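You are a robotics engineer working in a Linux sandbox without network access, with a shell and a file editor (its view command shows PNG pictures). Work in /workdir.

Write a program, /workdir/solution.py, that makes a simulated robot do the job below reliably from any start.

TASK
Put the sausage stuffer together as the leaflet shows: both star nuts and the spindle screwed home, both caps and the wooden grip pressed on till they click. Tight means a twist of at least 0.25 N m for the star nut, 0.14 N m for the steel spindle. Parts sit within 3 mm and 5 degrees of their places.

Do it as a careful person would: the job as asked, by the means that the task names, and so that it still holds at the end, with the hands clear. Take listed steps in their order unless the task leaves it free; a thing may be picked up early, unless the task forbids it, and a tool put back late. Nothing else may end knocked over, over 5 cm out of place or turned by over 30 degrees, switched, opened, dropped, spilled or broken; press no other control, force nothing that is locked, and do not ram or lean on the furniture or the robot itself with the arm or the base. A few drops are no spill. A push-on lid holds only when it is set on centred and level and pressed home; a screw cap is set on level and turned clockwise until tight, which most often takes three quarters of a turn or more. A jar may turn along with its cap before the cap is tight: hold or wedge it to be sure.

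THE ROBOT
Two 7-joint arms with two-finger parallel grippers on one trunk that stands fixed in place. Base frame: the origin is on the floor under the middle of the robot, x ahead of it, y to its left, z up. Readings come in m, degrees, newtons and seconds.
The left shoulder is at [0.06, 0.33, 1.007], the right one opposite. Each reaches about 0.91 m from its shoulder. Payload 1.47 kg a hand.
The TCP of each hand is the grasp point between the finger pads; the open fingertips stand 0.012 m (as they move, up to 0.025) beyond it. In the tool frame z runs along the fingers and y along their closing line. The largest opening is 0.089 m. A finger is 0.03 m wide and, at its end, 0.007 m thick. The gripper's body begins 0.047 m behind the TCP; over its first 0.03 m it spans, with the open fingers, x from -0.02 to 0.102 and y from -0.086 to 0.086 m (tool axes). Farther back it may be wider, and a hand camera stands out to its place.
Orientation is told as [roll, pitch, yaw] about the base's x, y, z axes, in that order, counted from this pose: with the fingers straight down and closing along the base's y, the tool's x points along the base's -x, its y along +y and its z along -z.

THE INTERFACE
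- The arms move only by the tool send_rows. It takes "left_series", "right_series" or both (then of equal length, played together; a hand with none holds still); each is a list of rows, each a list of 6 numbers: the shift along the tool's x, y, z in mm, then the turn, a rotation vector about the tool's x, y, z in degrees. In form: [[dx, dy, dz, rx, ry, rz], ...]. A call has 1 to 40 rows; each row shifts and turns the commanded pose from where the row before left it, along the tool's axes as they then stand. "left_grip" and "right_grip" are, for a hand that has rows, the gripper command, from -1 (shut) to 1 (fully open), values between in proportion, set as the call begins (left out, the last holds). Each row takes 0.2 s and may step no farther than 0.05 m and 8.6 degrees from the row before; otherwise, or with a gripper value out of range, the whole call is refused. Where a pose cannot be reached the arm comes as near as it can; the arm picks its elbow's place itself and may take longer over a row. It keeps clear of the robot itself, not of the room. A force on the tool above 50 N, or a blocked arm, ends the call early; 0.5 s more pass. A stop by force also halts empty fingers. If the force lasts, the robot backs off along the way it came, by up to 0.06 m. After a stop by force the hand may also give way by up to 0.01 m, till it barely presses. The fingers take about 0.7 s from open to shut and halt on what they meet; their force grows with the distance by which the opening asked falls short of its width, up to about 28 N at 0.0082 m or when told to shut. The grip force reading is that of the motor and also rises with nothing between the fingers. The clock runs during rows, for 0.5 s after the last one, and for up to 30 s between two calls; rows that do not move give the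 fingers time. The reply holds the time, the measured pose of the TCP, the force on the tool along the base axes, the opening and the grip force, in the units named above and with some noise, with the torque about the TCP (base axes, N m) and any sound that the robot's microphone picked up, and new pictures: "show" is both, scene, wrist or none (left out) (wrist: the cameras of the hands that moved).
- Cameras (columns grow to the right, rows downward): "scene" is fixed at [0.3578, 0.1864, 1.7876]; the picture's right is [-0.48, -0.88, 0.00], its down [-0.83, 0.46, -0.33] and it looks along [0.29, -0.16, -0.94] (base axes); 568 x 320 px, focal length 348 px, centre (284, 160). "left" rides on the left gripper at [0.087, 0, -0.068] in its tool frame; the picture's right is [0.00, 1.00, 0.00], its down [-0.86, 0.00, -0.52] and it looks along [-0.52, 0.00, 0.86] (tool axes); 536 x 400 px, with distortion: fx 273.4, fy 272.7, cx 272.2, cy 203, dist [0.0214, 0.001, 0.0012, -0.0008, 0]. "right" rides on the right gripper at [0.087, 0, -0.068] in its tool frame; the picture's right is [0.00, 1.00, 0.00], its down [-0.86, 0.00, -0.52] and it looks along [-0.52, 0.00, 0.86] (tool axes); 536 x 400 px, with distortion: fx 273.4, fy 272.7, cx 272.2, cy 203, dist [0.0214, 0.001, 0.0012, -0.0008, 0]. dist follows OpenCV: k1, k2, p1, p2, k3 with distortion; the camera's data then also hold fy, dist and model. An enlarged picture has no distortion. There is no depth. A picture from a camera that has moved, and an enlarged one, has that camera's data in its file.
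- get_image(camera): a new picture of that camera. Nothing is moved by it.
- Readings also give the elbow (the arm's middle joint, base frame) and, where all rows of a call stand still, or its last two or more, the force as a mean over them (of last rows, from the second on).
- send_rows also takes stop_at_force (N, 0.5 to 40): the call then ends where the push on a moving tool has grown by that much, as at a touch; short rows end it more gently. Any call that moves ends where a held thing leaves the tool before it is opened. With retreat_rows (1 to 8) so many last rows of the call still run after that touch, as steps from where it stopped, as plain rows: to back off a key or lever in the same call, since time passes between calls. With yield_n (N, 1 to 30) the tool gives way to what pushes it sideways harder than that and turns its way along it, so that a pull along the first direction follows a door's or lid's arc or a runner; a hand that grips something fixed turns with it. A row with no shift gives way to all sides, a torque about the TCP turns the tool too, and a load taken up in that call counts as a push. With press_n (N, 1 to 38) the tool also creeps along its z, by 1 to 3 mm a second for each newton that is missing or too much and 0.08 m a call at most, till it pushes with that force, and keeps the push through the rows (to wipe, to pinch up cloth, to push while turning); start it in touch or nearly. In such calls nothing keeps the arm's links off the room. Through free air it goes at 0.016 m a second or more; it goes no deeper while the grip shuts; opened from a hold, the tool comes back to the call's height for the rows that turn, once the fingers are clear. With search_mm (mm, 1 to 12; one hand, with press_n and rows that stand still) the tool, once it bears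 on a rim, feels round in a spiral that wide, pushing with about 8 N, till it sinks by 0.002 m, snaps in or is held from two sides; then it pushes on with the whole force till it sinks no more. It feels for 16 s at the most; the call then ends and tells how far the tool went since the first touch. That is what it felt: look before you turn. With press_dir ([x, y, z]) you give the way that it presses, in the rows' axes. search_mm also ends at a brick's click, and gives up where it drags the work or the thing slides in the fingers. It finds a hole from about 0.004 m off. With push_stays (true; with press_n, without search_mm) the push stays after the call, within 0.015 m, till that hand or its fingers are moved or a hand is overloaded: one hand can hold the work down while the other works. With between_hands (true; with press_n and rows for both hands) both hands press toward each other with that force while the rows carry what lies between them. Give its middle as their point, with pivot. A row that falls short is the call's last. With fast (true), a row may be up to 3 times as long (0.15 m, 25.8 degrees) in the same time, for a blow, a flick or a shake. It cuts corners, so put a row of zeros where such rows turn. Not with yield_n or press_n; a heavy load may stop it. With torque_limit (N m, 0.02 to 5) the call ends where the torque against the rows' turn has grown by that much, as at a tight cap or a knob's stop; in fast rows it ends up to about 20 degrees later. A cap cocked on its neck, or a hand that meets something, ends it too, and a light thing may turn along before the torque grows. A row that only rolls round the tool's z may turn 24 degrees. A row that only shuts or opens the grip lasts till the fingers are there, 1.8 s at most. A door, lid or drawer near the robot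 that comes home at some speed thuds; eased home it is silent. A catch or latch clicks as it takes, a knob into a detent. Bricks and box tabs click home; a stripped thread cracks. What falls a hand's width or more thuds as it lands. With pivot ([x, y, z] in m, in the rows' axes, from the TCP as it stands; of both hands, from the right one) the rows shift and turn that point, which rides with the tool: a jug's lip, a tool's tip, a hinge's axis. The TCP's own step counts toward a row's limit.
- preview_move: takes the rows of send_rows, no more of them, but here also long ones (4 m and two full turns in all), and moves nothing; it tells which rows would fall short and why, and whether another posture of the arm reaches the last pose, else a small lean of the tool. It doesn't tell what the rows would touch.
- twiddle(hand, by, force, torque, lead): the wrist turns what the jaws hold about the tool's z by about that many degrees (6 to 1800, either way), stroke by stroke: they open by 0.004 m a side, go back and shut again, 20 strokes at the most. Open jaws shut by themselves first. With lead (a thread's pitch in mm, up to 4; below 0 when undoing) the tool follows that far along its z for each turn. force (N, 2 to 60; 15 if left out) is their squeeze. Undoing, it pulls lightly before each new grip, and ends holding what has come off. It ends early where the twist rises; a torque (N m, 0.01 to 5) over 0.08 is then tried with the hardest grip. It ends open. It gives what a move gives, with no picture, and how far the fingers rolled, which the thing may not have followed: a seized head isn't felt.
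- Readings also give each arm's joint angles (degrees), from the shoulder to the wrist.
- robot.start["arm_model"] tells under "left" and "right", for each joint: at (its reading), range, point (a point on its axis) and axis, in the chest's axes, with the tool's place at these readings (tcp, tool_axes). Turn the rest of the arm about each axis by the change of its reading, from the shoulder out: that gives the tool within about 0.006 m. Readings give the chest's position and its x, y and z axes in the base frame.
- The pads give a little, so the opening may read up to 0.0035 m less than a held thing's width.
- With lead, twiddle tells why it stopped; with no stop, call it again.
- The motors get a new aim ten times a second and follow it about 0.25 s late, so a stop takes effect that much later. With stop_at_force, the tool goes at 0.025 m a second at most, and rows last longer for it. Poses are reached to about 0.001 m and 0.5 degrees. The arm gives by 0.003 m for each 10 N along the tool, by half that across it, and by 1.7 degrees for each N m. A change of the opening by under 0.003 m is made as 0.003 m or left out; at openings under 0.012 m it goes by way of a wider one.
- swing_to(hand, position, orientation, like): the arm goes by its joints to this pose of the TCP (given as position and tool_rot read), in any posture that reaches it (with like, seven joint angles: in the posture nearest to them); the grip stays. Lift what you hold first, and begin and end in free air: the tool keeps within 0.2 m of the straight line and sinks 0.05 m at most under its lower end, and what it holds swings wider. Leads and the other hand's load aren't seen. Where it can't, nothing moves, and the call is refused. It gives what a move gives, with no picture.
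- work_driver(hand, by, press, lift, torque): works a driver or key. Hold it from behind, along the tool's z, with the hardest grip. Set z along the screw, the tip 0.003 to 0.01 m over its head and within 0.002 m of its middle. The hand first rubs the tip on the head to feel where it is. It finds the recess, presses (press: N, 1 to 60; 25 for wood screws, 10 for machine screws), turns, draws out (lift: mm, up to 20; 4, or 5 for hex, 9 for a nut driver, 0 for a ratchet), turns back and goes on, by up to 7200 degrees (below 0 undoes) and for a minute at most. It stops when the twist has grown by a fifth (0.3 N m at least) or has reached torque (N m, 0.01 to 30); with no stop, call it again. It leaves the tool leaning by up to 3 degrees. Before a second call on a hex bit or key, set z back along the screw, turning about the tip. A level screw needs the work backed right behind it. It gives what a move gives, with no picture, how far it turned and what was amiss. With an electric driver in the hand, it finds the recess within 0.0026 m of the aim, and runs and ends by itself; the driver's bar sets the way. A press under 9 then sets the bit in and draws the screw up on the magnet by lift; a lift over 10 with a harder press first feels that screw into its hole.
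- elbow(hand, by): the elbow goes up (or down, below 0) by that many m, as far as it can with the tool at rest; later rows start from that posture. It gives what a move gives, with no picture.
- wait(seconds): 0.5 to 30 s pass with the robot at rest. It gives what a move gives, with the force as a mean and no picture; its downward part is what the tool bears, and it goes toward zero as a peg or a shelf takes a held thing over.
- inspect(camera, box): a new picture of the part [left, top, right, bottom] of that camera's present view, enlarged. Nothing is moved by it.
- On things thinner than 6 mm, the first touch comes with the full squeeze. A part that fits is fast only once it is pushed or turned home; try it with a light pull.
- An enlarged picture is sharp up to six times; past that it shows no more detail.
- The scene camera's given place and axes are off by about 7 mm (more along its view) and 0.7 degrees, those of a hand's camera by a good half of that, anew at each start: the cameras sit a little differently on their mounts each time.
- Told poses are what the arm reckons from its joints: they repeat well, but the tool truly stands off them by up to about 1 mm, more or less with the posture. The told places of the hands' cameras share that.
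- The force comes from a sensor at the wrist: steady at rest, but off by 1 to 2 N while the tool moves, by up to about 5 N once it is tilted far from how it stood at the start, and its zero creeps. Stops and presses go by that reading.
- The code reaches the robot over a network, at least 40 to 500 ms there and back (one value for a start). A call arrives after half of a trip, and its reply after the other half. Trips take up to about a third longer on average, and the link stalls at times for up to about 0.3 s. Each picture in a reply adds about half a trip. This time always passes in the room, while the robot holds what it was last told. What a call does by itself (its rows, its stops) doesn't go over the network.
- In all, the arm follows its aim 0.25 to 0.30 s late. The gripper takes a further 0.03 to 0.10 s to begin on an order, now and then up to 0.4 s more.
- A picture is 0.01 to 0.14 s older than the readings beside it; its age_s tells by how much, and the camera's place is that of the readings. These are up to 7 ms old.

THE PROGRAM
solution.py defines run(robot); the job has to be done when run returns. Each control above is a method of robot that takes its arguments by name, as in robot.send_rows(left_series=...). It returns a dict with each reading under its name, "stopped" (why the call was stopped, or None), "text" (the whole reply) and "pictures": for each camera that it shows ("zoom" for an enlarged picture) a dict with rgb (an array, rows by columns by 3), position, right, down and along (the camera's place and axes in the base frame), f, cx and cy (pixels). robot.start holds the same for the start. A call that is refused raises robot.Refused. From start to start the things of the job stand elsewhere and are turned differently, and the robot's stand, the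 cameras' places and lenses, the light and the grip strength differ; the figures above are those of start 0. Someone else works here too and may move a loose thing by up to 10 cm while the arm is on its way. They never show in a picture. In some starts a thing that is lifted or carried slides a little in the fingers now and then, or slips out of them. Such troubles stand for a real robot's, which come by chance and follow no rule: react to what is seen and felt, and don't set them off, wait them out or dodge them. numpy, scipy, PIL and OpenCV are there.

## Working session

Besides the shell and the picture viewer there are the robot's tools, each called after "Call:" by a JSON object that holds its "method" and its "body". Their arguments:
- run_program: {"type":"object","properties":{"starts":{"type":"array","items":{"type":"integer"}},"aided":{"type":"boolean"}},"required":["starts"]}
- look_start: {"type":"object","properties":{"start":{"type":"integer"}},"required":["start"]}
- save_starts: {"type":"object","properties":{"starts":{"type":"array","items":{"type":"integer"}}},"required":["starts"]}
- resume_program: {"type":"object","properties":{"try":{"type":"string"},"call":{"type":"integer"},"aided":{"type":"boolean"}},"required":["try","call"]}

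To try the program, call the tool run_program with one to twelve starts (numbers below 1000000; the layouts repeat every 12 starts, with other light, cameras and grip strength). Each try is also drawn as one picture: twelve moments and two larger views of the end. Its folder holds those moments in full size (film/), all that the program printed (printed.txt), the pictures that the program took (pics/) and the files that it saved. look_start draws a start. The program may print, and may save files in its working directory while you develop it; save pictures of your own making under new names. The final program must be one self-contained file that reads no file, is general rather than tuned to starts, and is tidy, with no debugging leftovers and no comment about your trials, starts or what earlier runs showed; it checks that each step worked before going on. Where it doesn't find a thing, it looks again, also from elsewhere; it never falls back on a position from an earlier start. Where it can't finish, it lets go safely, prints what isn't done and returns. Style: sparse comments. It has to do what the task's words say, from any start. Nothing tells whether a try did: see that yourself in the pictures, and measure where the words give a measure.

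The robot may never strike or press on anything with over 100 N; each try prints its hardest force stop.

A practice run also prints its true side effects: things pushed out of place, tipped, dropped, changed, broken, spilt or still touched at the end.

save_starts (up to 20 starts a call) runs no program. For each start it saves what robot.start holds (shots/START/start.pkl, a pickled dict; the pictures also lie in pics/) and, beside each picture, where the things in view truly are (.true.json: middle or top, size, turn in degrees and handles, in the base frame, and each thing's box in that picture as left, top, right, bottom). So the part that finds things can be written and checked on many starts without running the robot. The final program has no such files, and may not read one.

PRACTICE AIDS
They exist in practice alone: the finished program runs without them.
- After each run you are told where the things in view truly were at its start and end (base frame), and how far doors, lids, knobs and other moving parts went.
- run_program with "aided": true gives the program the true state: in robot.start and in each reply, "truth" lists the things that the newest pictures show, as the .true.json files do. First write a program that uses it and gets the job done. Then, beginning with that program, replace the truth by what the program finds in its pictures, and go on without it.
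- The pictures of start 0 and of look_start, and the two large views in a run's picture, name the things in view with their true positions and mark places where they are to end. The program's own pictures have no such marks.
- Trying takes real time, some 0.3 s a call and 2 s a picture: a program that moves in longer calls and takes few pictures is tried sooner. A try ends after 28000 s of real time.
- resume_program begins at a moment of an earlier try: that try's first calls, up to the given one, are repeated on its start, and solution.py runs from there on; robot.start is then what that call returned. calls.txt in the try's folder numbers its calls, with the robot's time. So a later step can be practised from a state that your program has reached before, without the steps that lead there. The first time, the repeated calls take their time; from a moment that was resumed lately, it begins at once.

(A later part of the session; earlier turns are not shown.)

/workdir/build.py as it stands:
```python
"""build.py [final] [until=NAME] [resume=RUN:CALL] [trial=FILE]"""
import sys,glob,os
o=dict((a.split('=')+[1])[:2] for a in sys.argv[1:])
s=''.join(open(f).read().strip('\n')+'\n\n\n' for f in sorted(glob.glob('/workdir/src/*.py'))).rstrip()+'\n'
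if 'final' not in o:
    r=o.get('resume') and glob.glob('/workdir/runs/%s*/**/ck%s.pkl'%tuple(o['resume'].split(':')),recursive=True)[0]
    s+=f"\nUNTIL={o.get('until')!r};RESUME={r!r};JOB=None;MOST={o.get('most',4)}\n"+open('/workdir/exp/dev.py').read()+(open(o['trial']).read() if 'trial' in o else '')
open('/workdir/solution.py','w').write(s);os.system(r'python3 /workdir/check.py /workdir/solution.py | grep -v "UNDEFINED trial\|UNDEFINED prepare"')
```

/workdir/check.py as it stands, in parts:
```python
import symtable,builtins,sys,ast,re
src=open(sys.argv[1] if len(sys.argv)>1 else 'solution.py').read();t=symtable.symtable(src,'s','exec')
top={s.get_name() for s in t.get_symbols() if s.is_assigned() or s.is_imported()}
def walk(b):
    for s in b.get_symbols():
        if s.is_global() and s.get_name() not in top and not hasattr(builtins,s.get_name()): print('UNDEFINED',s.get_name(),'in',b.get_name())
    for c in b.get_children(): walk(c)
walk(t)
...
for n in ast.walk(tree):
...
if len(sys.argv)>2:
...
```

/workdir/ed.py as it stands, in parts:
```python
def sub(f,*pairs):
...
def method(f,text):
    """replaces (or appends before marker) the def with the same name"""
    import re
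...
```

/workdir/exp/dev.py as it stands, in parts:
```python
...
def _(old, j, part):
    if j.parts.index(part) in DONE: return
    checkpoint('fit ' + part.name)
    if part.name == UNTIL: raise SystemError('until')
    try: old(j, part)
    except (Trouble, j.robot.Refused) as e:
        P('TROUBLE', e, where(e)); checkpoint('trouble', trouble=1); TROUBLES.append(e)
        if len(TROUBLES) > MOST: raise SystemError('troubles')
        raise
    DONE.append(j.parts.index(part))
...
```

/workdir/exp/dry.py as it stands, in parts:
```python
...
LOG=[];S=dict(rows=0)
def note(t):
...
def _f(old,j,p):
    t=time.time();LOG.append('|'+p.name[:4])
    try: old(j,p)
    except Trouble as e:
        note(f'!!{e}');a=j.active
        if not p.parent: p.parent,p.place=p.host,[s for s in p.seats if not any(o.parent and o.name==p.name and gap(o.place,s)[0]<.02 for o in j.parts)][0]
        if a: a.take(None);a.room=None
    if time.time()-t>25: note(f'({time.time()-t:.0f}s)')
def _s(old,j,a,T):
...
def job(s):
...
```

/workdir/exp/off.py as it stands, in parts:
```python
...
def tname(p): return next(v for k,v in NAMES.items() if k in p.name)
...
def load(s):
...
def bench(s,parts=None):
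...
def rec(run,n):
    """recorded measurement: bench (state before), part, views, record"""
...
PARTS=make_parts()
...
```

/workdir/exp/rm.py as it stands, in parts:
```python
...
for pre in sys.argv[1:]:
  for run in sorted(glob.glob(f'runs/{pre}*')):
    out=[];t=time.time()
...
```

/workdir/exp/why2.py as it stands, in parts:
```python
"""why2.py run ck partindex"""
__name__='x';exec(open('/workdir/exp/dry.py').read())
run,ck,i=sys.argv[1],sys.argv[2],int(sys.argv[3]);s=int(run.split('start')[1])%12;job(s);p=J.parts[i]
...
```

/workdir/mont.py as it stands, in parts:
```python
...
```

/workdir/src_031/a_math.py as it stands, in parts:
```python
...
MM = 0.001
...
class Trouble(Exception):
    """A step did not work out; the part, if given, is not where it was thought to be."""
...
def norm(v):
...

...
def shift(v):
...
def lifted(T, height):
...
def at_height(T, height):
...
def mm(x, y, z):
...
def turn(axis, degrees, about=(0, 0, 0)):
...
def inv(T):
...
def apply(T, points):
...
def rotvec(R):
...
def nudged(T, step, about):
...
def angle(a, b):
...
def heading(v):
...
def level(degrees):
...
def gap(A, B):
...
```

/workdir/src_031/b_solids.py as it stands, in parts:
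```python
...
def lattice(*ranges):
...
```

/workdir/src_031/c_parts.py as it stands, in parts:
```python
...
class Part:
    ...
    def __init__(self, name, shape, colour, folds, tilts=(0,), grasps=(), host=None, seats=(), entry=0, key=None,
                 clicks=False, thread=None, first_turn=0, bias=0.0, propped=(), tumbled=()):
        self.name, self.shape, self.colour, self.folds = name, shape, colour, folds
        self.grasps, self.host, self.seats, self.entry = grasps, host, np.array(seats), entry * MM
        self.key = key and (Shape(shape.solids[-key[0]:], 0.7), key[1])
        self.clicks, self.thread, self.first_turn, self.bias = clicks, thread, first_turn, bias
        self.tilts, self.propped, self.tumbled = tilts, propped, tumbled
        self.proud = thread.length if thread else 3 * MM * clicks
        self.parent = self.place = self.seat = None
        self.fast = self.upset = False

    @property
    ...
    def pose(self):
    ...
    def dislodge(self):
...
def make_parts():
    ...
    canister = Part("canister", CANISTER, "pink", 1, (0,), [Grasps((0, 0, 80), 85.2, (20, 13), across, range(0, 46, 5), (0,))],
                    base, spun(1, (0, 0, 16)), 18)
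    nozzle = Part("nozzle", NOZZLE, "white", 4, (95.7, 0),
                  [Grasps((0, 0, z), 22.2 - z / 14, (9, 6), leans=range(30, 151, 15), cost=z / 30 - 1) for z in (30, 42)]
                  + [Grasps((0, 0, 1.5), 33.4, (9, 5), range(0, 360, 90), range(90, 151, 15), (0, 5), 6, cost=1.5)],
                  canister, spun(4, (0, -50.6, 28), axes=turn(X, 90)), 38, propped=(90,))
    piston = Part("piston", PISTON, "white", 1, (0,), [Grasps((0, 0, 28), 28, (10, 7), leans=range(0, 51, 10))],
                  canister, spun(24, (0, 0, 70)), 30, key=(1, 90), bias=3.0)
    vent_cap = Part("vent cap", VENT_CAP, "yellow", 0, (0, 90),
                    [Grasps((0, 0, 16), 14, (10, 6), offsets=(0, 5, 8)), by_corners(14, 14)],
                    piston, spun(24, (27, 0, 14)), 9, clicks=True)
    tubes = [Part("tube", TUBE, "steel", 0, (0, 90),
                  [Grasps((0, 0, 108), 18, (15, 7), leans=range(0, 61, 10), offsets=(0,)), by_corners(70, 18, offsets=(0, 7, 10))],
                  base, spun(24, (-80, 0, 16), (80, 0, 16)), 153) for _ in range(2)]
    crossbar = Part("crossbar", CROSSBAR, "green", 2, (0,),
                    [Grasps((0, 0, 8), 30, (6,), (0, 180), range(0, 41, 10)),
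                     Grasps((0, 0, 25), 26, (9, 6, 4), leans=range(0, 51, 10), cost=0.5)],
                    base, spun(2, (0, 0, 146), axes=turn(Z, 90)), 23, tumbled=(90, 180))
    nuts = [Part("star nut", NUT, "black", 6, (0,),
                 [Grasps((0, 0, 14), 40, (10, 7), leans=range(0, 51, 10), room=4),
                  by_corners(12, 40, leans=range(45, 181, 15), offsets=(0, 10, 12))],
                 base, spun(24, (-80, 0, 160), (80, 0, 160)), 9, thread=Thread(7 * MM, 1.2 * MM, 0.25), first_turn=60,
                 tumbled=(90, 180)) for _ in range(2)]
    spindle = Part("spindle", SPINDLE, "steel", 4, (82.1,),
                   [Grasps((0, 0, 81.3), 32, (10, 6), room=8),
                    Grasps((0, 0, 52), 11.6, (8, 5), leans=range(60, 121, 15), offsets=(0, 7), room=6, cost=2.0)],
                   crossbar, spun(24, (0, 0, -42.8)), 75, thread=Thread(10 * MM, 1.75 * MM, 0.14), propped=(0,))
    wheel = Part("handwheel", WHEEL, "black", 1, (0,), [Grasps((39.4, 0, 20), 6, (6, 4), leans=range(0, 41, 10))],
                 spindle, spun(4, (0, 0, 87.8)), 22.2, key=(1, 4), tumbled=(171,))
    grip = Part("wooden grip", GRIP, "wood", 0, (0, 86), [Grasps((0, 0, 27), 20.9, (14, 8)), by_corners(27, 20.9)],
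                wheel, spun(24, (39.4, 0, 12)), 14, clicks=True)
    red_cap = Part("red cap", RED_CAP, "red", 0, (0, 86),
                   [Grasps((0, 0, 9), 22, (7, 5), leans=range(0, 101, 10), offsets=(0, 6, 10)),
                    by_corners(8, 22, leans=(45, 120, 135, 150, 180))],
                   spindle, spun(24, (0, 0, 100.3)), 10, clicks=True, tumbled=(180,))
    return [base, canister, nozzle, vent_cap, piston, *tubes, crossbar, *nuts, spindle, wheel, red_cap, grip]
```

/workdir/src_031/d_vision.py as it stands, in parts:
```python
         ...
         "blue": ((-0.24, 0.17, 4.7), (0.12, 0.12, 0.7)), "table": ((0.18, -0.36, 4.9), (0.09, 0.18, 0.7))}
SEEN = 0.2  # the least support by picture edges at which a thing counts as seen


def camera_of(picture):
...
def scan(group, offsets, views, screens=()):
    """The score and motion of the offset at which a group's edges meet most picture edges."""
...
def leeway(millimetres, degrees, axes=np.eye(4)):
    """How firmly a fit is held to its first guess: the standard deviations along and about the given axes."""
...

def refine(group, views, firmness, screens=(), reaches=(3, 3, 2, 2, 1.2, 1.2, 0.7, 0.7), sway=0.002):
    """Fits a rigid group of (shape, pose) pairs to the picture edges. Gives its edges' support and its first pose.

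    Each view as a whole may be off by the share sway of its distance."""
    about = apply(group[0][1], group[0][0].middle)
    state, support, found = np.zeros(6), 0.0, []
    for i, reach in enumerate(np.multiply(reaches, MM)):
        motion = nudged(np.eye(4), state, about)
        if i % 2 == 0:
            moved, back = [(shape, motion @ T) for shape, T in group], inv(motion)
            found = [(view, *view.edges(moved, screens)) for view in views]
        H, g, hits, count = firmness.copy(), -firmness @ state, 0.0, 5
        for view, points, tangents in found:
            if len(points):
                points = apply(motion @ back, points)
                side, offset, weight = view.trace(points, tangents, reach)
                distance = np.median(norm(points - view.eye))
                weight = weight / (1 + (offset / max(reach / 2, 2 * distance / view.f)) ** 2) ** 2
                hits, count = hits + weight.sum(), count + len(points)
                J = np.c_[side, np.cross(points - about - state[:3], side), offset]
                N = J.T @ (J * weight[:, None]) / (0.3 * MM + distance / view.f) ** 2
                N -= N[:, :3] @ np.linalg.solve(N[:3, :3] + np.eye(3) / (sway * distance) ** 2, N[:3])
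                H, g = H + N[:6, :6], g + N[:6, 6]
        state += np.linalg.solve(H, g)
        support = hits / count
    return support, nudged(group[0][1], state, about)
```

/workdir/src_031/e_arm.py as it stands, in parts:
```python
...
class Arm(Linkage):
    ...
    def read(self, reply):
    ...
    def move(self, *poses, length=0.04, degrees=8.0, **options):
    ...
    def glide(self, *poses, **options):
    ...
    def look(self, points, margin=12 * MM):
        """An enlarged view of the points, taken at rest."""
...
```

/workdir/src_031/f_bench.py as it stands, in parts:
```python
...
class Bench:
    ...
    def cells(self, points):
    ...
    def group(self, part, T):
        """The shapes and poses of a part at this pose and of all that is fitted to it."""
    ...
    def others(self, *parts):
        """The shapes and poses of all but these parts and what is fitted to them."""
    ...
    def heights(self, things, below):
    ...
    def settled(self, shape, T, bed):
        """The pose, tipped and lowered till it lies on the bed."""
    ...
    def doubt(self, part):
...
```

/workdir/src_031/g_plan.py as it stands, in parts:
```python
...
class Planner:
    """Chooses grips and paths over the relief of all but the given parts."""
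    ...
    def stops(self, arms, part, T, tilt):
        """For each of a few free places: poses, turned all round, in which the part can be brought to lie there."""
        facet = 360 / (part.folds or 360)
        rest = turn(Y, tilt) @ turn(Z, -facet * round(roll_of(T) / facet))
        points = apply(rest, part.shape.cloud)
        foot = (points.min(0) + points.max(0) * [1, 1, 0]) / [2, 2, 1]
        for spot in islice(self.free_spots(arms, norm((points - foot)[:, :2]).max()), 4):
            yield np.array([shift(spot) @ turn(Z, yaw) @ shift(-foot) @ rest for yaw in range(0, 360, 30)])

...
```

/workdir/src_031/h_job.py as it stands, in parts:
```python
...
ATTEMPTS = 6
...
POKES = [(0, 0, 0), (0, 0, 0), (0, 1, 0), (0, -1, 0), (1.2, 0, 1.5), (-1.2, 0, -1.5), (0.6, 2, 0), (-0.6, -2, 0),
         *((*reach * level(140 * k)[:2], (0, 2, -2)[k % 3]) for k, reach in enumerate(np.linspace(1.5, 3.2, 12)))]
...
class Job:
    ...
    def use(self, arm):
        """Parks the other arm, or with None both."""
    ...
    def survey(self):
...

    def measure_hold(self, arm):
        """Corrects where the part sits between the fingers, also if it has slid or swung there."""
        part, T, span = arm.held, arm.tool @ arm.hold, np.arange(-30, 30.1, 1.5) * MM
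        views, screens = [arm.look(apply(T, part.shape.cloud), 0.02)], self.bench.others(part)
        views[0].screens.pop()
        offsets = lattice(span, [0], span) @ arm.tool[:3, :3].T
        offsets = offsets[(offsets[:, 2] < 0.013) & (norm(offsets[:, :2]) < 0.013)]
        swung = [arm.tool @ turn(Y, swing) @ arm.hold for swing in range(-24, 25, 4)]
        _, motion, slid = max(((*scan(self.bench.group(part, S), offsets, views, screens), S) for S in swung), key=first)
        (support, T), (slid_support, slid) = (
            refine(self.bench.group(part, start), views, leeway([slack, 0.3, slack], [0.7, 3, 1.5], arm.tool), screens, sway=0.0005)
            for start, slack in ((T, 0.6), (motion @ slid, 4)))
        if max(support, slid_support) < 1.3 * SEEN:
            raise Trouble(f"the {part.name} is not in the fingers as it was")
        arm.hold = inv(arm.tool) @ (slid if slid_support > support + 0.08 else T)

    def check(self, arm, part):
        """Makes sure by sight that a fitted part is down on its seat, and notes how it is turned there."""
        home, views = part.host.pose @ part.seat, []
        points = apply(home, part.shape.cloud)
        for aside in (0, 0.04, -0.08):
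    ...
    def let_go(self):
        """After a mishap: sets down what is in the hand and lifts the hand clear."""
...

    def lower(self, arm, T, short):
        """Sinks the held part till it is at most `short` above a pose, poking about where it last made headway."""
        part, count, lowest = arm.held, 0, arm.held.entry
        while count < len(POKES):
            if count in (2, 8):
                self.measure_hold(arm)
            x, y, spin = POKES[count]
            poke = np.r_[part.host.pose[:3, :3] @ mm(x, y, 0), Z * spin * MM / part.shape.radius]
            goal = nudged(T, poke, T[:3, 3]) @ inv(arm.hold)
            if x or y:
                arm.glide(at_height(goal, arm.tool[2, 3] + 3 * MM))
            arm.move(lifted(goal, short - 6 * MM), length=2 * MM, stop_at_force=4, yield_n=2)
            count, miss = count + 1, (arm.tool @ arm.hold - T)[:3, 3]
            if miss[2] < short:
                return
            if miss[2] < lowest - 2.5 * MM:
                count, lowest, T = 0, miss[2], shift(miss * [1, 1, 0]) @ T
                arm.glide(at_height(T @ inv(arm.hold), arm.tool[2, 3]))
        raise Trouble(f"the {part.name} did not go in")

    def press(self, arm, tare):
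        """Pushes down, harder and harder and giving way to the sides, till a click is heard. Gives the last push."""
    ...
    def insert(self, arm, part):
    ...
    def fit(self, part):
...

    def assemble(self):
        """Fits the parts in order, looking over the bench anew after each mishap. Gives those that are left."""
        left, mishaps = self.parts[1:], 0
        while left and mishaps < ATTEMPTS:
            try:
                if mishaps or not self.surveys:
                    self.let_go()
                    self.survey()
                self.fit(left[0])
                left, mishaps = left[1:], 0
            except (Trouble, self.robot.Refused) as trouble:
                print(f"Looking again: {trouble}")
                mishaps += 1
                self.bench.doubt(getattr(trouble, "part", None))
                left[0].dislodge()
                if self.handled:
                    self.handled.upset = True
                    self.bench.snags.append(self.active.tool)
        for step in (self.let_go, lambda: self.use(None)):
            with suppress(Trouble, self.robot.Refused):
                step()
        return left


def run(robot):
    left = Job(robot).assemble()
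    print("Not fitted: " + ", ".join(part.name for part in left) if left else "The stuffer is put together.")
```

View /workdir/v/a.png

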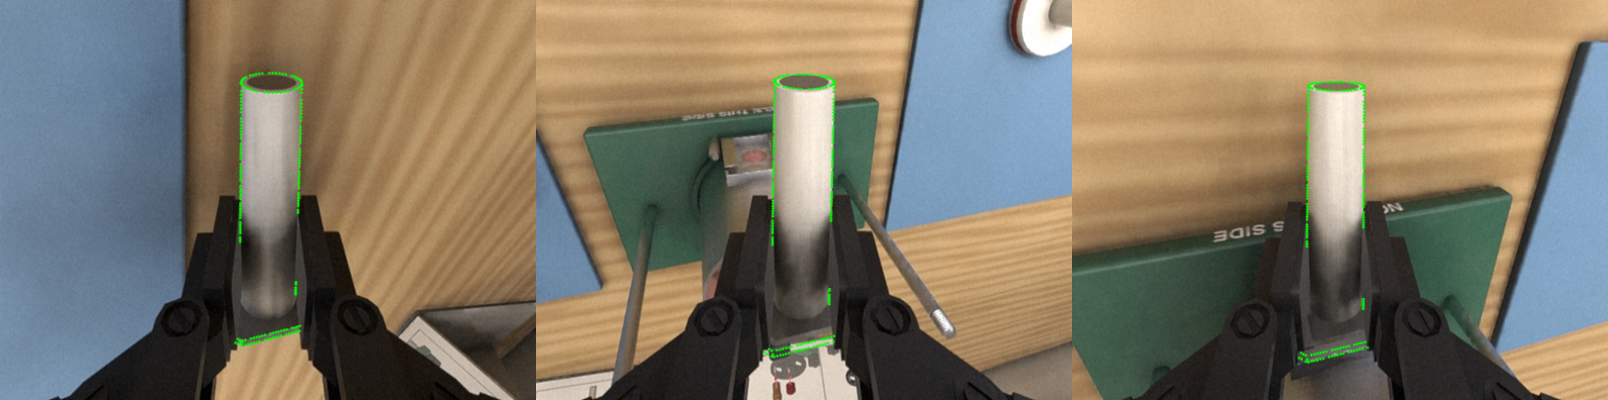

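```bash
cd /workdir && export OMP_NUM_THREADS=1 OPENBLAS_NUM_THREADS=1 && cat > exp/slides.py <<'E'
exec(open('/workdir/exp/off.py').read())
n=0
for run in sorted(glob.glob('runs/0[123]*')):
    last=None
    for f in sorted(glob.glob(run+'/r*_hold.pkl')):
        d=pickle.load(open(f,'rb'));p=PARTS[d['part']]
        a=[x for x in d['before']['arms'] if x[0]==d['before']['active']][0];a2=[x for x in d['after']['arms'] if x[0]==d['before']['active']][0]
        tool=a2[3];T=tool@a[6];c=apply(T,p.shape.middle)
        us=[u for u in d['truth'] if u['name']==tname(p)]
        if not us: continue
        u=min(us,key=lambda u:norm(c-u['centre']));t=apply(inv(tool),np.array(u['centre']));n+=1
        if last and np.allclose(last[0],a[6]):
            dt=(t-last[1])*1e3;de=(apply(a2[6],p.shape.middle)-apply(a[6],p.shape.middle))*1e3
            if 2.2<norm(dt)<60 or norm(de)>1.5 and norm(dt)<60: print(f[5:-9],p.name[:6],'true',dt.round(1),'est',de.round(1),np.degrees(rotvec(a2[6]@inv(a[6]))).round(0),'tilt',u['tilt'])
        last=(a2[6],t)
print(n)
E
python3 exp/slides.py
```

```text
020_start4/r006 spindl true [-0.6 -0.   0.9] est [-2.3  0.2  1.6] [ 0. -1. -1.] tilt 1
027_start135/r009 canist true [-1.4  0.1 10.8] est [-0.4 -0.2 11.8] [ 0. -0. -1.] tilt 0
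027_start135/r062 tube true [-0.2  0.4  2.8] est [ 0.1 -0.   2.9] [ 0.  0. -0.] tilt 1
027_start135/r071 crossb true [ 0.7  0.4 12.9] est [-0.6  0.1  1. ] [-0. -7.  0.] tilt 8
027_start135/r072 crossb true [-1.1 -0.3  5.6] est [-0.  -0.1  0.2] [ 0. -5. -0.] tilt 5
027_start135/r081 crossb true [-0.3 -0.8  2.5] est [0.4 0.1 1.7] [-1. -1.  4.] tilt 0
027_start135/r142 spindl true [8.5 0.2 0.8] est [9.2 0.3 0. ] [-1. 21.  1.] tilt 21
027_start138/r007 canist true [ -1.9  -0.  -10.3] est [-1.9  0.1 15.1] [-0. -0.  0.] tilt 0
027_start138/r067 tube true [-1.1  0.2  3.3] est [-0.1 -0.   1.2] [-0. -0. -0.] tilt 0
028_start148/r006 canist true [-1.9  0.6  8.9] est [-0.9 -0.   8.3] [-0. -0.  1.] tilt 0
028_start148/r037 piston true [ 0.  -2.2 -0.5] est [-0.1  0.1  0. ] [0. 2. 1.] tilt 3
028_start148/r075 spindl true [ 0.3 -0.2 -0.5] est [-2.7 -0.1  2.8] [-0.  0.  0.] tilt 1
028_start149/r006 canist true [-0.4 -0.4  2.4] est [-0.8 -0.   0.6] [ 0. -2.  0.] tilt 2
028_start149/r072 spindl true [-0.9  0.4  0.4] est [-0.8  0.2  1.3] [-0.  0.  0.] tilt 0
028_start152/r048 tube true [-1.9  0.1 -0.3] est [-1.3 -0.  -1.1] [ 0. -3.  0.] tilt 3
029_start159/r101 red ca true [-0.2 -0.3  0.8] est [-20.    0.1   8.2] [  0. -25.   1.] tilt 0
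029_start159/r102 red ca true [-1.3 -0.4  1.2] est [18.8 -0.  -6.8] [ 0. -2. -1.] tilt 3
029_start159/r111 red ca true [-0.1  0.2 -0.1] est [-18.4   0.1  12. ] [ -0. -25.   0.] tilt 0
029_start159/r112 red ca true [-1.   0.4  0.9] est [15.1  0.2 -9.1] [-0. -2.  0.] tilt 4
029_start162/r083 handwh true [0.2 0.5 2.4] est [-0.3  0.3  2.3] [ 0. -3.  0.] tilt 4
029_start164/r005 canist true [12.4 -0.9 16. ] est [0. 0. 0.] [ 0. -0.  0.] tilt 13
029_start164/r043 tube true [-1.8  1.5  3.6] est [-1.2  0.   1.2] [-0.  0. -0.] tilt 0
029_start166/r005 canist true [ 4.  -0.5 16. ] est [0. 0. 0.] [ 0. -0. -0.] tilt 29
029_start166/r084 spindl true [ 1.9 -1.6  1.9] est [-0.8 -0.   1.6] [0. 1. 0.] tilt 2
029_start166/r085 spindl true [ 0.2 -0.  -0. ] est [-1.7 -0.1  4.2] [0. 2. 0.] tilt 1
029_start167/r079 spindl true [2.6 0.3 1.5] est [ 3.2 -0.1  2.3] [-0. -6.  0.] tilt 3
029_start167/r085 spindl true [-0.5  1.6  3.7] est [0.3 0.3 1.5] [-0. -2.  1.] tilt 2
029_start167/r086 spindl true [ 1.6 -1.4 -1.6] est [0.  0.1 0.2] [ 0. -1.  0.] tilt 82
031_start168/r006 canist true [-0.3  0.1 -1.2] est [ 0.7 -0.2 -1.6] [-0.  0.  0.] tilt 0
031_start168/r078 spindl true [0.9 0.2 0.4] est [-2.3 -0.3  3.6] [-0.  1.  1.] tilt 1
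031_start170/r006 canist true [ 0.8  0.3 -0.4] est [ 0.7  0.1 -1.4] [-0. -0. -0.] tilt 0
031_start171/r005 canist true [-0.9  0.4  5.5] est [-0.4  0.   5.5] [ 0. -0. -1.] tilt 0
031_start171/r006 canist true [ 0.6 -0.5  5.8] est [-0.1 -0.1  6. ] [-0. -0. -0.] tilt 0
031_start171/r017 nozzle true [-2.2 -0.   2.1] est [-2.5  0.4  3.5] [ 0. -8.  1.] tilt 49
031_start171/r022 nozzle true [-1.   0.5 -4.7] est [-3.4  0.2 -3. ] [ -0. -24.  -2.] tilt 83
031_start171/r023 nozzle true [-0.2 -0.8 -1.1] est [ 1.5 -0.2 -0.2] [-0.  3.  0.] tilt 80
031_start171/r028 nozzle true [-0.3 -0.6 -4. ] est [-10.9  -0.3  -4. ] [-0. 21. -1.] tilt 75
031_start171/r029 nozzle true [ 0.6 -0.  -0.5] est [11.3 -0.4 -1.1] [-0. -8. -1.] tilt 88
031_start175/r075 spindl true [0.6 2.2 1.1] est [ 0.3  0.  -0. ] [-0.  0. -0.] tilt 1
031_start176/r013 nozzle true [-0.8  0.4 -0.1] est [-0.5  0.  -1.8] [-0. -3.  0.] tilt 0
031_start176/r017 nozzle true [ 0.1 -1.6  1.4] est [-1.  -0.   5.4] [-0.  0. -0.] tilt 6
031_start176/r093 spindl true [ 1.2  0.5 -0.5] est [-2.6  0.   4.5] [ 0.  2. -0.] tilt 0
031_start179/r005 canist true [-2.2  0.   0.3] est [ 0.1 -0.1 -0.4] [-0. -0. -0.] tilt 1
031_start179/r105 wooden true [-2.5 -0.   0.2] est [ 0.1  0.  -0.1] [-0.  0. -0.] tilt 1
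832
```

```bash
cd /workdir && export OMP_NUM_THREADS=1 OPENBLAS_NUM_THREADS=1 && python3 - <<'E'
from ed import *
method('src/h_job.py','''
    def measure_hold(self, arm):
        """Corrects where the part sits between the fingers. The larger a change, the clearer it has to show."""
        part, T, span = arm.held, arm.tool @ arm.hold, np.arange(-30, 30.1, 1.5) * MM
        views, screens = [arm.look(apply(T, part.shape.cloud), 0.02)], self.bench.others(part)
        views[0].screens.pop()
        offsets = lattice(span, [0], span) @ arm.tool[:3, :3].T
        offsets = offsets[(offsets[:, 2] < 0.013) & (norm(offsets[:, :2]) < 0.013)]
        turned = [arm.tool @ turn(Y, swing) @ arm.hold for swing in range(-36, 37, 4)]
        turned += [T @ turn(Z, roll) for roll in range(-20, 21, 5) if roll and part.folds]
        _, motion, slid = max(((*scan(self.bench.group(part, S), offsets, views, screens), S) for S in turned), key=first)
        fits = [refine(self.bench.group(part, start), views, leeway(*slack, arm.tool), screens, reaches, sway=0.0005)
                for start, reaches, *slack in ((T, REACHES[-2:], [0.1, 0.3, 0.1], [0.3, 0.3, 0.3]),
                                               (T, REACHES, [0.6, 0.3, 0.6], [0.7, 3, 1.5]),
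                                               (motion @ slid, REACHES, [4, 0.3, 4], [1.5, 3, 1.5]))]
        supports = np.array([support for support, _ in fits])
        if supports.max() < 1.3 * SEEN:
            raise Trouble(f"the {part.name} is not in the fingers as it was")
        arm.hold = inv(arm.tool) @ fits[np.argmax(supports - [0, 0.04, 0.08])][1]
''')
sub('src/d_vision.py','reaches=(3, 3, 2, 2, 1.2, 1.2, 0.7, 0.7), sway','reaches=REACHES, sway',
'counts as seen\n','counts as seen\nREACHES = 3, 3, 2, 2, 1.2, 1.2, 0.7, 0.7  # how far, in mm, each round of a fit looks for those edges\n')
E
cat > exp/rh.py <<'E'
"""re-run recorded holds in sequence: rh.py partnames run-prefix..."""
exec(open('/workdir/exp/off.py').read())
cv2.setNumThreads(1)
import types
FITS=[];_refine=refine
def refine(*a,**k):
    r=_refine(*a,**k);FITS.append(r);return r
OUT=[]
for pre in sys.argv[2:]:
  for run in sorted(glob.glob(f'runs/{pre}*')):
    last=None
    for f in sorted(glob.glob(run+'/r*_hold.pkl')):
        d=pickle.load(open(f,'rb'))
        if sys.argv[1]!='all' and PARTS[d['part']].name[:4] not in sys.argv[1]: continue
        b,p,vs,d=rec(0,os.path.abspath(f))
        a2=[x for x in d['after']['arms'] if x[0]==d['before']['active']][0];tool=a2[3]
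        cont=last is not None and np.allclose(last[0],d['hold']);H=last[1] if cont else d['hold']
        vs[0].screens.append(None);FITS.clear();t=time.time()
        arm=types.SimpleNamespace(held=p,tool=tool,hold=H,look=lambda *a:vs[0])
        try: Job.measure_hold(types.SimpleNamespace(bench=b),arm);k=[np.allclose(tool@arm.hold,T) for _,T in FITS].index(True)
        except Trouble: k='T'
        except ValueError: k='-'
        T=tool@arm.hold;c=apply(T,p.shape.middle);u=min((u for u in d['truth'] if u['name']==tname(p)),key=lambda u:norm(c-u['centre']))
        e,e0=(c-u['centre'])*1e3,(apply(tool@a2[6],p.shape.middle)-u['centre'])*1e3
        def tl(T): return min(angle(s*T[:3,i],Z) for s in(1,-1) for i in(0,1)) if p.name=='nozzle' else angle(T[:3,2],Z)
        print(' ' if cont else '*',f[5:8]+f[14:-9],p.name[:4],k,np.array([s for s,_ in FITS]),'old',e0.round(1),'new',e.round(1),f"tilt {tl(tool@a2[6]):.1f} {tl(T):.1f} / {u['tilt']}",flush=True)
        last=(a2[6],arm.hold)
E
(python3 exp/rh.py nozz 029 > v/o1.txt & python3 exp/rh.py nozz 031 > v/o2.txt; wait); cat v/o1.txt v/o2.txt | cut -c1-130
```

```text
* 029159/r011 nozz 1 [0.54 0.63 0.64] old [-0.3 -0.2 -0.1] new [-0.3 -0.2 -0.2] tilt 0.9 0.9 / 0
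  029159/r012 nozz 0 [0.65 0.65 0.65] old [ 1.7 -1.   0.1] new [ 1.5 -0.9  0.4] tilt 0.5 0.4 / 1
  029159/r013 nozz 0 [0.63 0.64 0.64] old [ 1.  -1.  -0.5] new [ 0.9 -0.9 -0.4] tilt 0.4 0.1 / 1
* 029162/r011 nozz 0 [0.62 0.66 0.48] old [ 0.1  0.2 -0.6] new [ 0.1  0.2 -1.1] tilt 6.9 5.8 / 6
  029162/r012 nozz 1 [0.58 0.62 0.5 ] old [0.  1.  0.2] new [ 0.   1.1 -0.2] tilt 0.8 0.7 / 1
  029162/r013 nozz 0 [0.64 0.66 0.51] old [0.4 0.6 0.1] new [ 0.5  0.7 -0.3] tilt 0.3 0.1 / 1
* 029164/r016 nozz 1 [0.58 0.63 0.62] old [-0.5 -1.3 -0.7] new [-0.5 -1.3 -0.8] tilt 6.6 6.7 / 6
  029164/r017 nozz 0 [0.61 0.61 0.64] old [-0.9 -0.5 -1. ] new [-0.7 -0.5 -0.2] tilt 1.6 0.1 / 0
  029164/r018 nozz 0 [0.58 0.58 0.56] old [-1.1  0.3 -0.5] new [-0.9  0.1  0.4] tilt 0.2 1.6 / 1
* 029165/r011 nozz 1 [0.56 0.63 0.63] old [-0.6  0.2 -0.4] new [-0.6  0.2 -0.4] tilt 1.3 1.4 / 0
  029165/r012 nozz 1 [0.57 0.62 0.62] old [-0.8  0.9 -1.3] new [-0.9  0.9 -1.4] tilt 0.5 0.5 / 1
  029165/r013 nozz 0 [0.63 0.64 0.64] old [-1.4  0.7 -1.9] new [-1.3  0.8 -1.8] tilt 0.2 0.1 / 1
  029165/r015 nozz 0 [0.68 0.7  0.42] old [-0.9  0.5 -1.3] new [-0.7  0.5 -1.6] tilt 0.7 0.0 / 1
* 029166/r016 nozz 0 [0.62 0.65 0.64] old [-0.3 -0.5 -1.2] new [ 0.2 -0.5 -0.9] tilt 0.7 0.5 / 0
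  029166/r017 nozz 1 [0.51 0.6  0.62] old [-2.2 -0.5 -1.6] new [-2.1 -0.4 -1.5] tilt 0.6 0.6 / 0
  029166/r018 nozz 0 [0.63 0.64 0.64] old [-2.3 -0.5 -2. ] new [-2.  -0.4 -1.7] tilt 0.2 0.5 / 1
  029166/r020 nozz 0 [0.77 0.77 0.78] old [-1.9 -0.8 -2.1] new [-1.5 -0.7 -2.1] tilt 0.5 0.4 / 1
* 029167/r011 nozz 1 [0.55 0.62 0.62] old [-0.7  0.9 -1.3] new [-0.7  0.9 -1.3] tilt 6.1 6.1 / 6
* 029167/r015 nozz 1 [0.53 0.66 0.64] old [-1.3  0.2 -0.1] new [-1.3 -0.  -0.3] tilt 4.7 4.9 / 6
  029167/r016 nozz 0 [0.61 0.61 0.59] old [ 0.3  0.8 -1.3] new [ 0.2  0.8 -1.4] tilt 0.2 0.3 / 1
  029167/r017 nozz 0 [0.6  0.6  0.57] old [-0.4  0.2 -1.2] new [-0.3  0.3 -1.4] tilt 0.2 0.2 / 1
* 031168/r013 nozz 1 [0.65 0.75 0.76] old [-0.1  0.2 -1.1] new [-0.1  0.2 -1.1] tilt 5.3 5.3 / 6
  031168/r014 nozz 0 [0.63 0.64 0.64] old [-0.2  0.1 -0.9] new [-0.   0.2 -0.5] tilt 0.2 0.1 / 1
  031168/r015 nozz 0 [0.66 0.66 0.66] old [-0.3 -0.  -1.5] new [ 0.  -0.  -0.9] tilt 0.4 0.1 / 1
* 031170/r012 nozz 1 [0.56 0.64 0.65] old [ 0.1  0.3 -1. ] new [ 0.1  0.3 -0.9] tilt 5.2 5.2 / 6
  031170/r013 nozz 0 [0.59 0.62 0.62] old [-0.9 -0.1 -1.2] new [-0.6 -0.1 -0.9] tilt 0.3 0.2 / 1
  031170/r014 nozz 0 [0.6  0.62 0.63] old [-1.8 -0.3 -1.7] new [-1.3 -0.3 -1.2] tilt 0.2 0.3 / 1
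* 031171/r011 nozz 1 [0.47 0.69 0.66] old [ 0.1 -0.2 -1.1] new [ 0.1 -0.2 -1. ] tilt 0.4 0.4 / 0
  031171/r012 nozz 2 [0.56 0.6  0.67] old [-0.4  0.2 -1.6] new [-0.3  0.2 -1.4] tilt 0.9 7.6 / 10
  031171/r013 nozz 0 [0.65 0.65 0.66] old [-0.6 -0.5 -1.4] new [-0.6 -0.5 -1.4] tilt 0.2 7.5 / 10
  031171/r015 nozz 0 [0.63 0.62 0.59] old [-0.1 -0.  -1.7] new [-0.1 -0.  -1.6] tilt 0.5 7.9 / 11
  031171/r016 nozz 0 [0.62 0.62 0.58] old [-0.2  0.2 -1.7] new [-0.1  0.1 -1.3] tilt 0.9 7.8 / 11
  031171/r017 nozz 2 [0.3  0.36 0.54] old [-0.9  0.1 -3.1] new [ 0.2 -0.3  5.3] tilt 14.0 31.8 / 49
* 031171/r021 nozz 1 [0.41 0.64 0.67] old [-0.3 -0.5 -1.3] new [-0.3 -0.5 -1.3] tilt 5.4 5.5 / 90
  031171/r022 nozz 2 [0.17 0.27 0.49] old [ 0.8 -2.6 -3. ] new [ 0.9 -2.6 -3.1] tilt 24.4 24.4 / 83
  031171/r023 nozz 1 [0.35 0.46 0.43] old [-1.3  0.4 -3.8] new [-1.2  0.3 -3.9] tilt 9.1 9.2 / 80
* 031171/r027 nozz 0 [0.69 0.71 0.68] old [-0.7 -0.8 -1. ] new [-0.4 -0.9 -0.7] tilt 5.7 5.5 / 90
  031171/r028 nozz 2 [0.18 0.3  0.43] old [-6.7  8.5 -1. ] new [-6.7  8.4 -0.7] tilt 21.0 21.3 / 75
  031171/r029 nozz 1 [0.36 0.43 0.41] old [-0.9 -0.3 -0.2] new [ -1.1   2.3 -10.8] tilt 81.8 88.1 / 88
* 031171/r033 nozz 1 [0.4  0.76 0.71] old [-0.1 -0.2 -0.5] new [-0.1 -0.2 -0.6] tilt 89.7 89.7 / 90
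  031171/r034 nozz 0 [0.74 0.75 0.73] old [-0.8 -0.4 -0.7] new [-0.8 -0.3 -0.2] tilt 0.7 0.3 / 91
  031171/r035 nozz 0 [0.73 0.72 0.27] old [-0.3 -1.4  0. ] new [-0.3 -0.8 -0.2] tilt 89.6 88.8 / 90
* 031171/r039 nozz 1 [0.49 0.56 0.59] old [-0.3 -1.   0.8] new [-0.4 -1.1  0.7] tilt 88.4 88.5 / 90
  031171/r040 nozz 0 [0.68 0.7  0.7 ] old [-0.4 -0.8 -1.1] new [-0.3 -0.8 -0.6] tilt 2.5 1.6 / 91
  031171/r041 nozz 0 [0.59 0.61 0.61] old [-0.  -1.7  0.3] new [ 0.1 -1.1  0.7] tilt 88.8 88.9 / 89
* 031171/r045 nozz 1 [0.48 0.57 0.59] old [-0.5 -1.2  0.5] new [-0.6 -1.4  0.3] tilt 88.3 88.3 / 90
  031171/r046 nozz 0 [0.68 0.7  0.7 ] old [-0.4 -0.4 -0.5] new [-0.6 -0.1 -0.7] tilt 2.3 1.5 / 91
  031171/r047 nozz 0 [0.6  0.61 0.61] old [-0.3 -2.  -0.5] new [-0.3 -1.7 -0.3] tilt 88.6 89.0 / 89
* 031175/r011 nozz 1 [0.56 0.61 0.61] old [-0.9 -0.5 -1.7] new [-0.8 -0.5 -1.6] tilt 9.2 9.1 / 10
  031175/r012 nozz 0 [0.57 0.6  0.43] old [ 0.6 -0.4 -2.1] new [ 0.2 -0.4 -1.3] tilt 1.5 0.1 / 0
  031175/r013 nozz 0 [0.58 0.59 0.38] old [-0.1 -0.4 -1.7] new [-0.8 -0.3 -0.8] tilt 0.1 1.6 / 1
* 031176/r011 nozz 1 [0.43 0.67 0.65] old [0.7 0.3 0.1] new [0.7 0.3 0.1] tilt 5.1 5.2 / 6
  031176/r012 nozz 0 [0.61 0.6  0.57] old [0.4 0.1 0.4] new [0.4 0.  0.9] tilt 1.0 0.0 / 1
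  031176/r013 nozz 0 [0.57 0.55 0.6 ] old [ 0.1 -0.7  1.8] new [-0.3 -0.3  0.6] tilt 3.0 1.1 / 0
  031176/r015 nozz 0 [0.58 0.61 0.59] old [ 0.3 -1.3  2.4] new [ 0.1 -0.9  1.2] tilt 1.9 3.9 / 2
  031176/r016 nozz 1 [0.51 0.6  0.63] old [ 0.1 -1.5  3.2] new [ 0.  -1.   1.5] tilt 2.8 3.1 / 0
  031176/r017 nozz 2 [0.5  0.59 0.65] old [ 1.2 -0.7 -0.3] new [ 1.2 -0.7 -0.4] tilt 5.8 5.9 / 6
* 031176/r021 nozz 1 [0.57 0.64 0.61] old [ 1.  -0.5  0.3] new [ 1.  -0.6  0.1] tilt 5.3 5.4 / 6
  031176/r022 nozz 0 [0.59 0.6  0.55] old [ 1.  -0.9  0. ] new [ 1.2 -0.8 -0.1] tilt 0.1 0.2 / 1
  031176/r023 nozz 0 [0.57 0.56 0.58] old [-0.2  0.  -0.4] new [ 0.2  0.2 -0.4] tilt 0.6 0.3 / 1
* 031179/r011 nozz 1 [0.58 0.7  0.56] old [-0.5  0.4 -1.5] new [-0.5  0.3 -1.6] tilt 5.1 5.2 / 6
  031179/r012 nozz 0 [0.69 0.7  0.67] old [ 0.1  0.3 -1.4] new [ 0.1  0.3 -1.3] tilt 0.3 0.1 / 1
  031179/r013 nozz 0 [0.7 0.7 0.7] old [-0.1  0.6 -0.8] new [ 0.1  0.5 -0.5] tilt 0.4 0.2 / 1
```

```bash
cd /workdir && export OMP_NUM_THREADS=1 OPENBLAS_NUM_THREADS=1 && python3 - <<'E'
from ed import *
method('src/h_job.py','''
    def lower(self, arm, T, short):
        """Sinks the held part till it is at most `short` above a pose, poking about where it last made headway."""
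        part, count, lowest = arm.held, 0, arm.held.entry
        while count < len(POKES):
            if count in (2, 8):
                self.measure_hold(arm)
            x, y, spin = POKES[count]
            tried = nudged(T, np.r_[part.host.pose[:3, :3] @ mm(x, y, 0), T[:3, 2] * spin * MM / part.shape.radius], T[:3, 3])
            if x or y:
                arm.glide(at_height(tried @ inv(arm.hold), arm.tool[2, 3] + 3 * MM))
            arm.move(lifted(tried, short - 6 * MM) @ inv(arm.hold), length=2 * MM, stop_at_force=4, yield_n=2)
            count, miss = count + 1, (arm.tool @ arm.hold - tried)[:3, 3]
            if miss[2] < short:
                return
            if miss[2] < lowest - 2.5 * MM:
                count, lowest, T = 0, miss[2], shift(miss * [1, 1, 0]) @ tried
                arm.glide(at_height(T @ inv(arm.hold), arm.tool[2, 3]))
        if lowest > part.entry / 4:
            raise Trouble(f"the {part.name} did not go in")
''')
method('src/h_job.py','''
    def assemble(self):
        """Fits the parts in order, looking over the bench anew after each mishap. Gives those that are left."""
        left, went_well = self.parts[1:], False
        while left and left[0].mishaps < ATTEMPTS:
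            part = left[0]
            try:
                if not went_well:
                    self.let_go()
                    self.survey()
                self.fit(part)
                left, went_well = left[1:], True
            except (Trouble, self.robot.Refused) as trouble:
                print(f"Looking again: {trouble}")
                part.mishaps, went_well, missed = part.mishaps + 1, False, getattr(trouble, "part", None)
                self.bench.doubt(missed)
                part.dislodge()
                if missed and missed.parent and part.mishaps > 1:
                    missed.dislodge()
                    left.insert(0, missed)
                if self.handled:
                    self.handled.upset = True
                    self.bench.snags.append(self.active.tool)
        for step in (self.let_go, lambda: self.use(None)):
            with suppress(Trouble, self.robot.Refused):
                step()
        return left
''')
sub('src/c_parts.py','''        self.fast = self.upset = False
''','''        self.fast, self.upset, self.mishaps = False, False, 0
''')
sub('src/g_plan.py','facet = 360 / (part.folds or 360)','facet = 1 if all(grasps.round for grasps in part.grasps) else 360 / part.folds')
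E
cat > exp/mc.py <<'E'
"""mc.py from to : one part is moved or dropped somewhere; does the plan get it home?"""
ARGS=__import__('sys').argv[1:];__name__='x';exec(open('/workdir/exp/dry.py').read())
def setup(seed):
    rng=np.random.default_rng(seed);s=int(rng.integers(12));job(s);i=int(rng.integers(1,14));p=J.parts[i];b=J.bench
    for q in J.parts[1:i]: q.parent,q.place=q.host,[s for s in q.seats if not any(o.parent and o.name==q.name and gap(o.place,s)[0]<.02 for o in J.parts)][0]
    drop=rng.random()<.6 and i!=1;pl=Planner(b,p);start=apply(p.pose,p.shape.middle)
    for k in range(200):
        if drop:
            p.upset=True;rests=p.tilts+p.tumbled*(rng.random()<.3);tilt=max(rests) if rng.random()<.6 else rng.choice(rests)
            spot=start+(p.host.pose[:3,3]-start)*rng.random()+level(rng.random()*360)*rng.random()*(.15 if 60<tilt<120 else .06)
            T=turn(Z,rng.random()*360)@turn(Y,tilt)@turn(Z,rng.random()*360*all(g.round for g in p.grasps)*(tilt!=171)*(p.name!='star nut'))
            T=shift((spot-apply(T,p.shape.middle))*[1,1,0])@T
        else: T=shift(level(rng.random()*360)*rng.uniform(.06,.1))@p.pose
        if p.name=='spindle' and T[2,2]>.9: return None
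        T=lifted(T,b.floor[b.cells(apply(T,p.shape.middle))]-apply(T,p.shape.cloud)[:,2].min());T=b.settled(p.shape,T,b.bed)
        pts=apply(T,p.shape.cloud);c=b.cells(pts)
        if not b.barred[c].any() and (pl.heights[c]<b.bed[c]+2*MM).all() and not (T[2,2]>.9 and T[2,2]<.999 and p.name in('tube','vent cap','wooden grip')): break
    else: return None
    p.place=T;LOG.clear();return s,p,drop
if ARGS and ARGS[0]!='lib':
  for seed in (range(int(ARGS[0]),int(ARGS[1])) if len(ARGS)==2 else map(int,ARGS[0].split(','))):
    r=setup(seed)
    if not r: continue
    s,p,drop=r;T=p.pose;t=time.time()
    try: J.fit(p)
    except Exception as e: note('!!!'+repr(e))
    print(seed,f'L{s}','drop' if drop else 'move',(apply(J.bench.back@T,p.shape.middle)*1e3).round(0),f'tilt {angle(T[:3,2],Z):.0f} to {heading((J.bench.back@T)[:3,2]):.0f}',*LOG,f'{time.time()-t:.0f}s',flush=True)
E
(timeout 200 python3 exp/mc.py 0 12 > v/o1.txt & timeout 200 python3 exp/mc.py 12 24 > v/o2.txt; wait); cat v/o1.txt v/o2.txt | cut -c1-170
```

```text
0 L10 drop [ -60. -223.  738.] tilt 0 to 0 |star l0.5 t10 in10 l0.7 t10 x19 14s
1 L5 move [ -36. -302.  744.] tilt 0 to -70 |cros r1.5 t10 in10 3s
2 L10 drop [-52. 170. 746.] tilt 0 to 0 |pist l0.9 t0 in0 3s
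3 L9 drop [ -9. 226. 741.] tilt 96 to -96 |nozz l0.8 t6 in0 2s
4 L8 drop [ 113. -237.  748.] tilt 0 to 0 |wood r1.5 t30 in30 2s
5 L8 move [ 11. 438. 745.] tilt 6 to 120 |hand l0.1 t6 in0 2s
6 L5 drop [  26. -203.  744.] tilt 0 to 0 |cros r0.9 t0 in0 2s
7 L11 move [ -60. -135.  738.] tilt 0 to -173 |star l0.1 t0 in0 l0.3 t0 x10 19s
8 L8 move [ 134. -148.  785.] tilt 0 to -21 |tube r2.0 t30 in30 2s
9 L5 drop [ 176. -200.  731.] tilt 90 to -33 |red  r5.3 t10 in80 2s
10 L9 drop [ 180. -135.  730.] tilt 86 to -58 |wood !!no hand reaches the wooden grip 3s
11 L1 drop [106. 320. 738.] tilt 100 to 46 |nozz l3.5 t5 in15 3s
12 L7 move [-72. 245. 746.] tilt 0 to -25 |pist l1.6 t10 in10 2s
13 L10 move [ -73. -216.  737.] tilt 0 to 24 |red  l0.7 t0 in0 4s
14 L1 drop [-87. 336. 741.] tilt 0 to 0 |hand l0.1 t0 in0 2s
15 L11 move [  11. -343.  741.] tilt 82 to -121 |spin l5.7 t7 in75 l2.7 t0 x10 20s
16 L6 drop [ -85. -173.  738.] tilt 0 to 0 |star l0.0 t0 in0 l0.3 t0 x10 16s
17 L8 drop [-59. 345. 741.] tilt 0 to 0 |hand l0.0 t0 in0 3s
18 L10 move [  71. -216.  793.] tilt 0 to -128 |tube r2.0 t30 in30 2s
19 L7 move [  79. -298.  793.] tilt 0 to 178 |tube r2.0 t30 in30 2s
20 L10 drop [-25. 167. 746.] tilt 0 to 0 |pist l0.9 t0 in0 2s
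21 L3 move [-119.  371.  741.] tilt 0 to -50 |hand l1.6 t20 in20 3s
22 L9 drop [  47. -138.  733.] tilt 87 to -8 |tube !!no hand reaches the tube 6s
23 L0 move [  14. -363.  741.] tilt 82 to -115 |spin r6.9 t7 in75 l4.2 t30 x36 8s
```

```bash
cd /workdir && export OMP_NUM_THREADS=1 OPENBLAS_NUM_THREADS=1 && sed -i 's/^def setup(seed):/Job.screw=lambda j,p:None\ndef setup(seed):/' exp/mc.py && python3 - <<'E'
s=open('/workdir/exp/dev.py').read()
s=s.replace("    if j.parts.index(part) in DONE: return\n","    if j.parts.index(part) in DONE and part.parent: return\n")
open('/workdir/exp/dev.py','w').write(s)
E
python3 build.py most=6 && python3 check.py solution.py x; rm -rf src_032; cp -r src src_032; (nohup nice python3 exp/mc.py 24 700 > v/mc1.txt 2>&1 &); sleep 20; free -m; du -sh runs; df -h /workdir | tail -1
```

```text
2027 lines
UNDEFINED prepare in run
UNDEFINED trial in run
unused __getattr__
2027 lines
               total        used        free      shared  buff/cache   available
Mem:            3984         546        2410          13        1274        3438
Swap:              0           0           0
9.7G	runs
/dev/vda        252G   12G   70G  14% /
```

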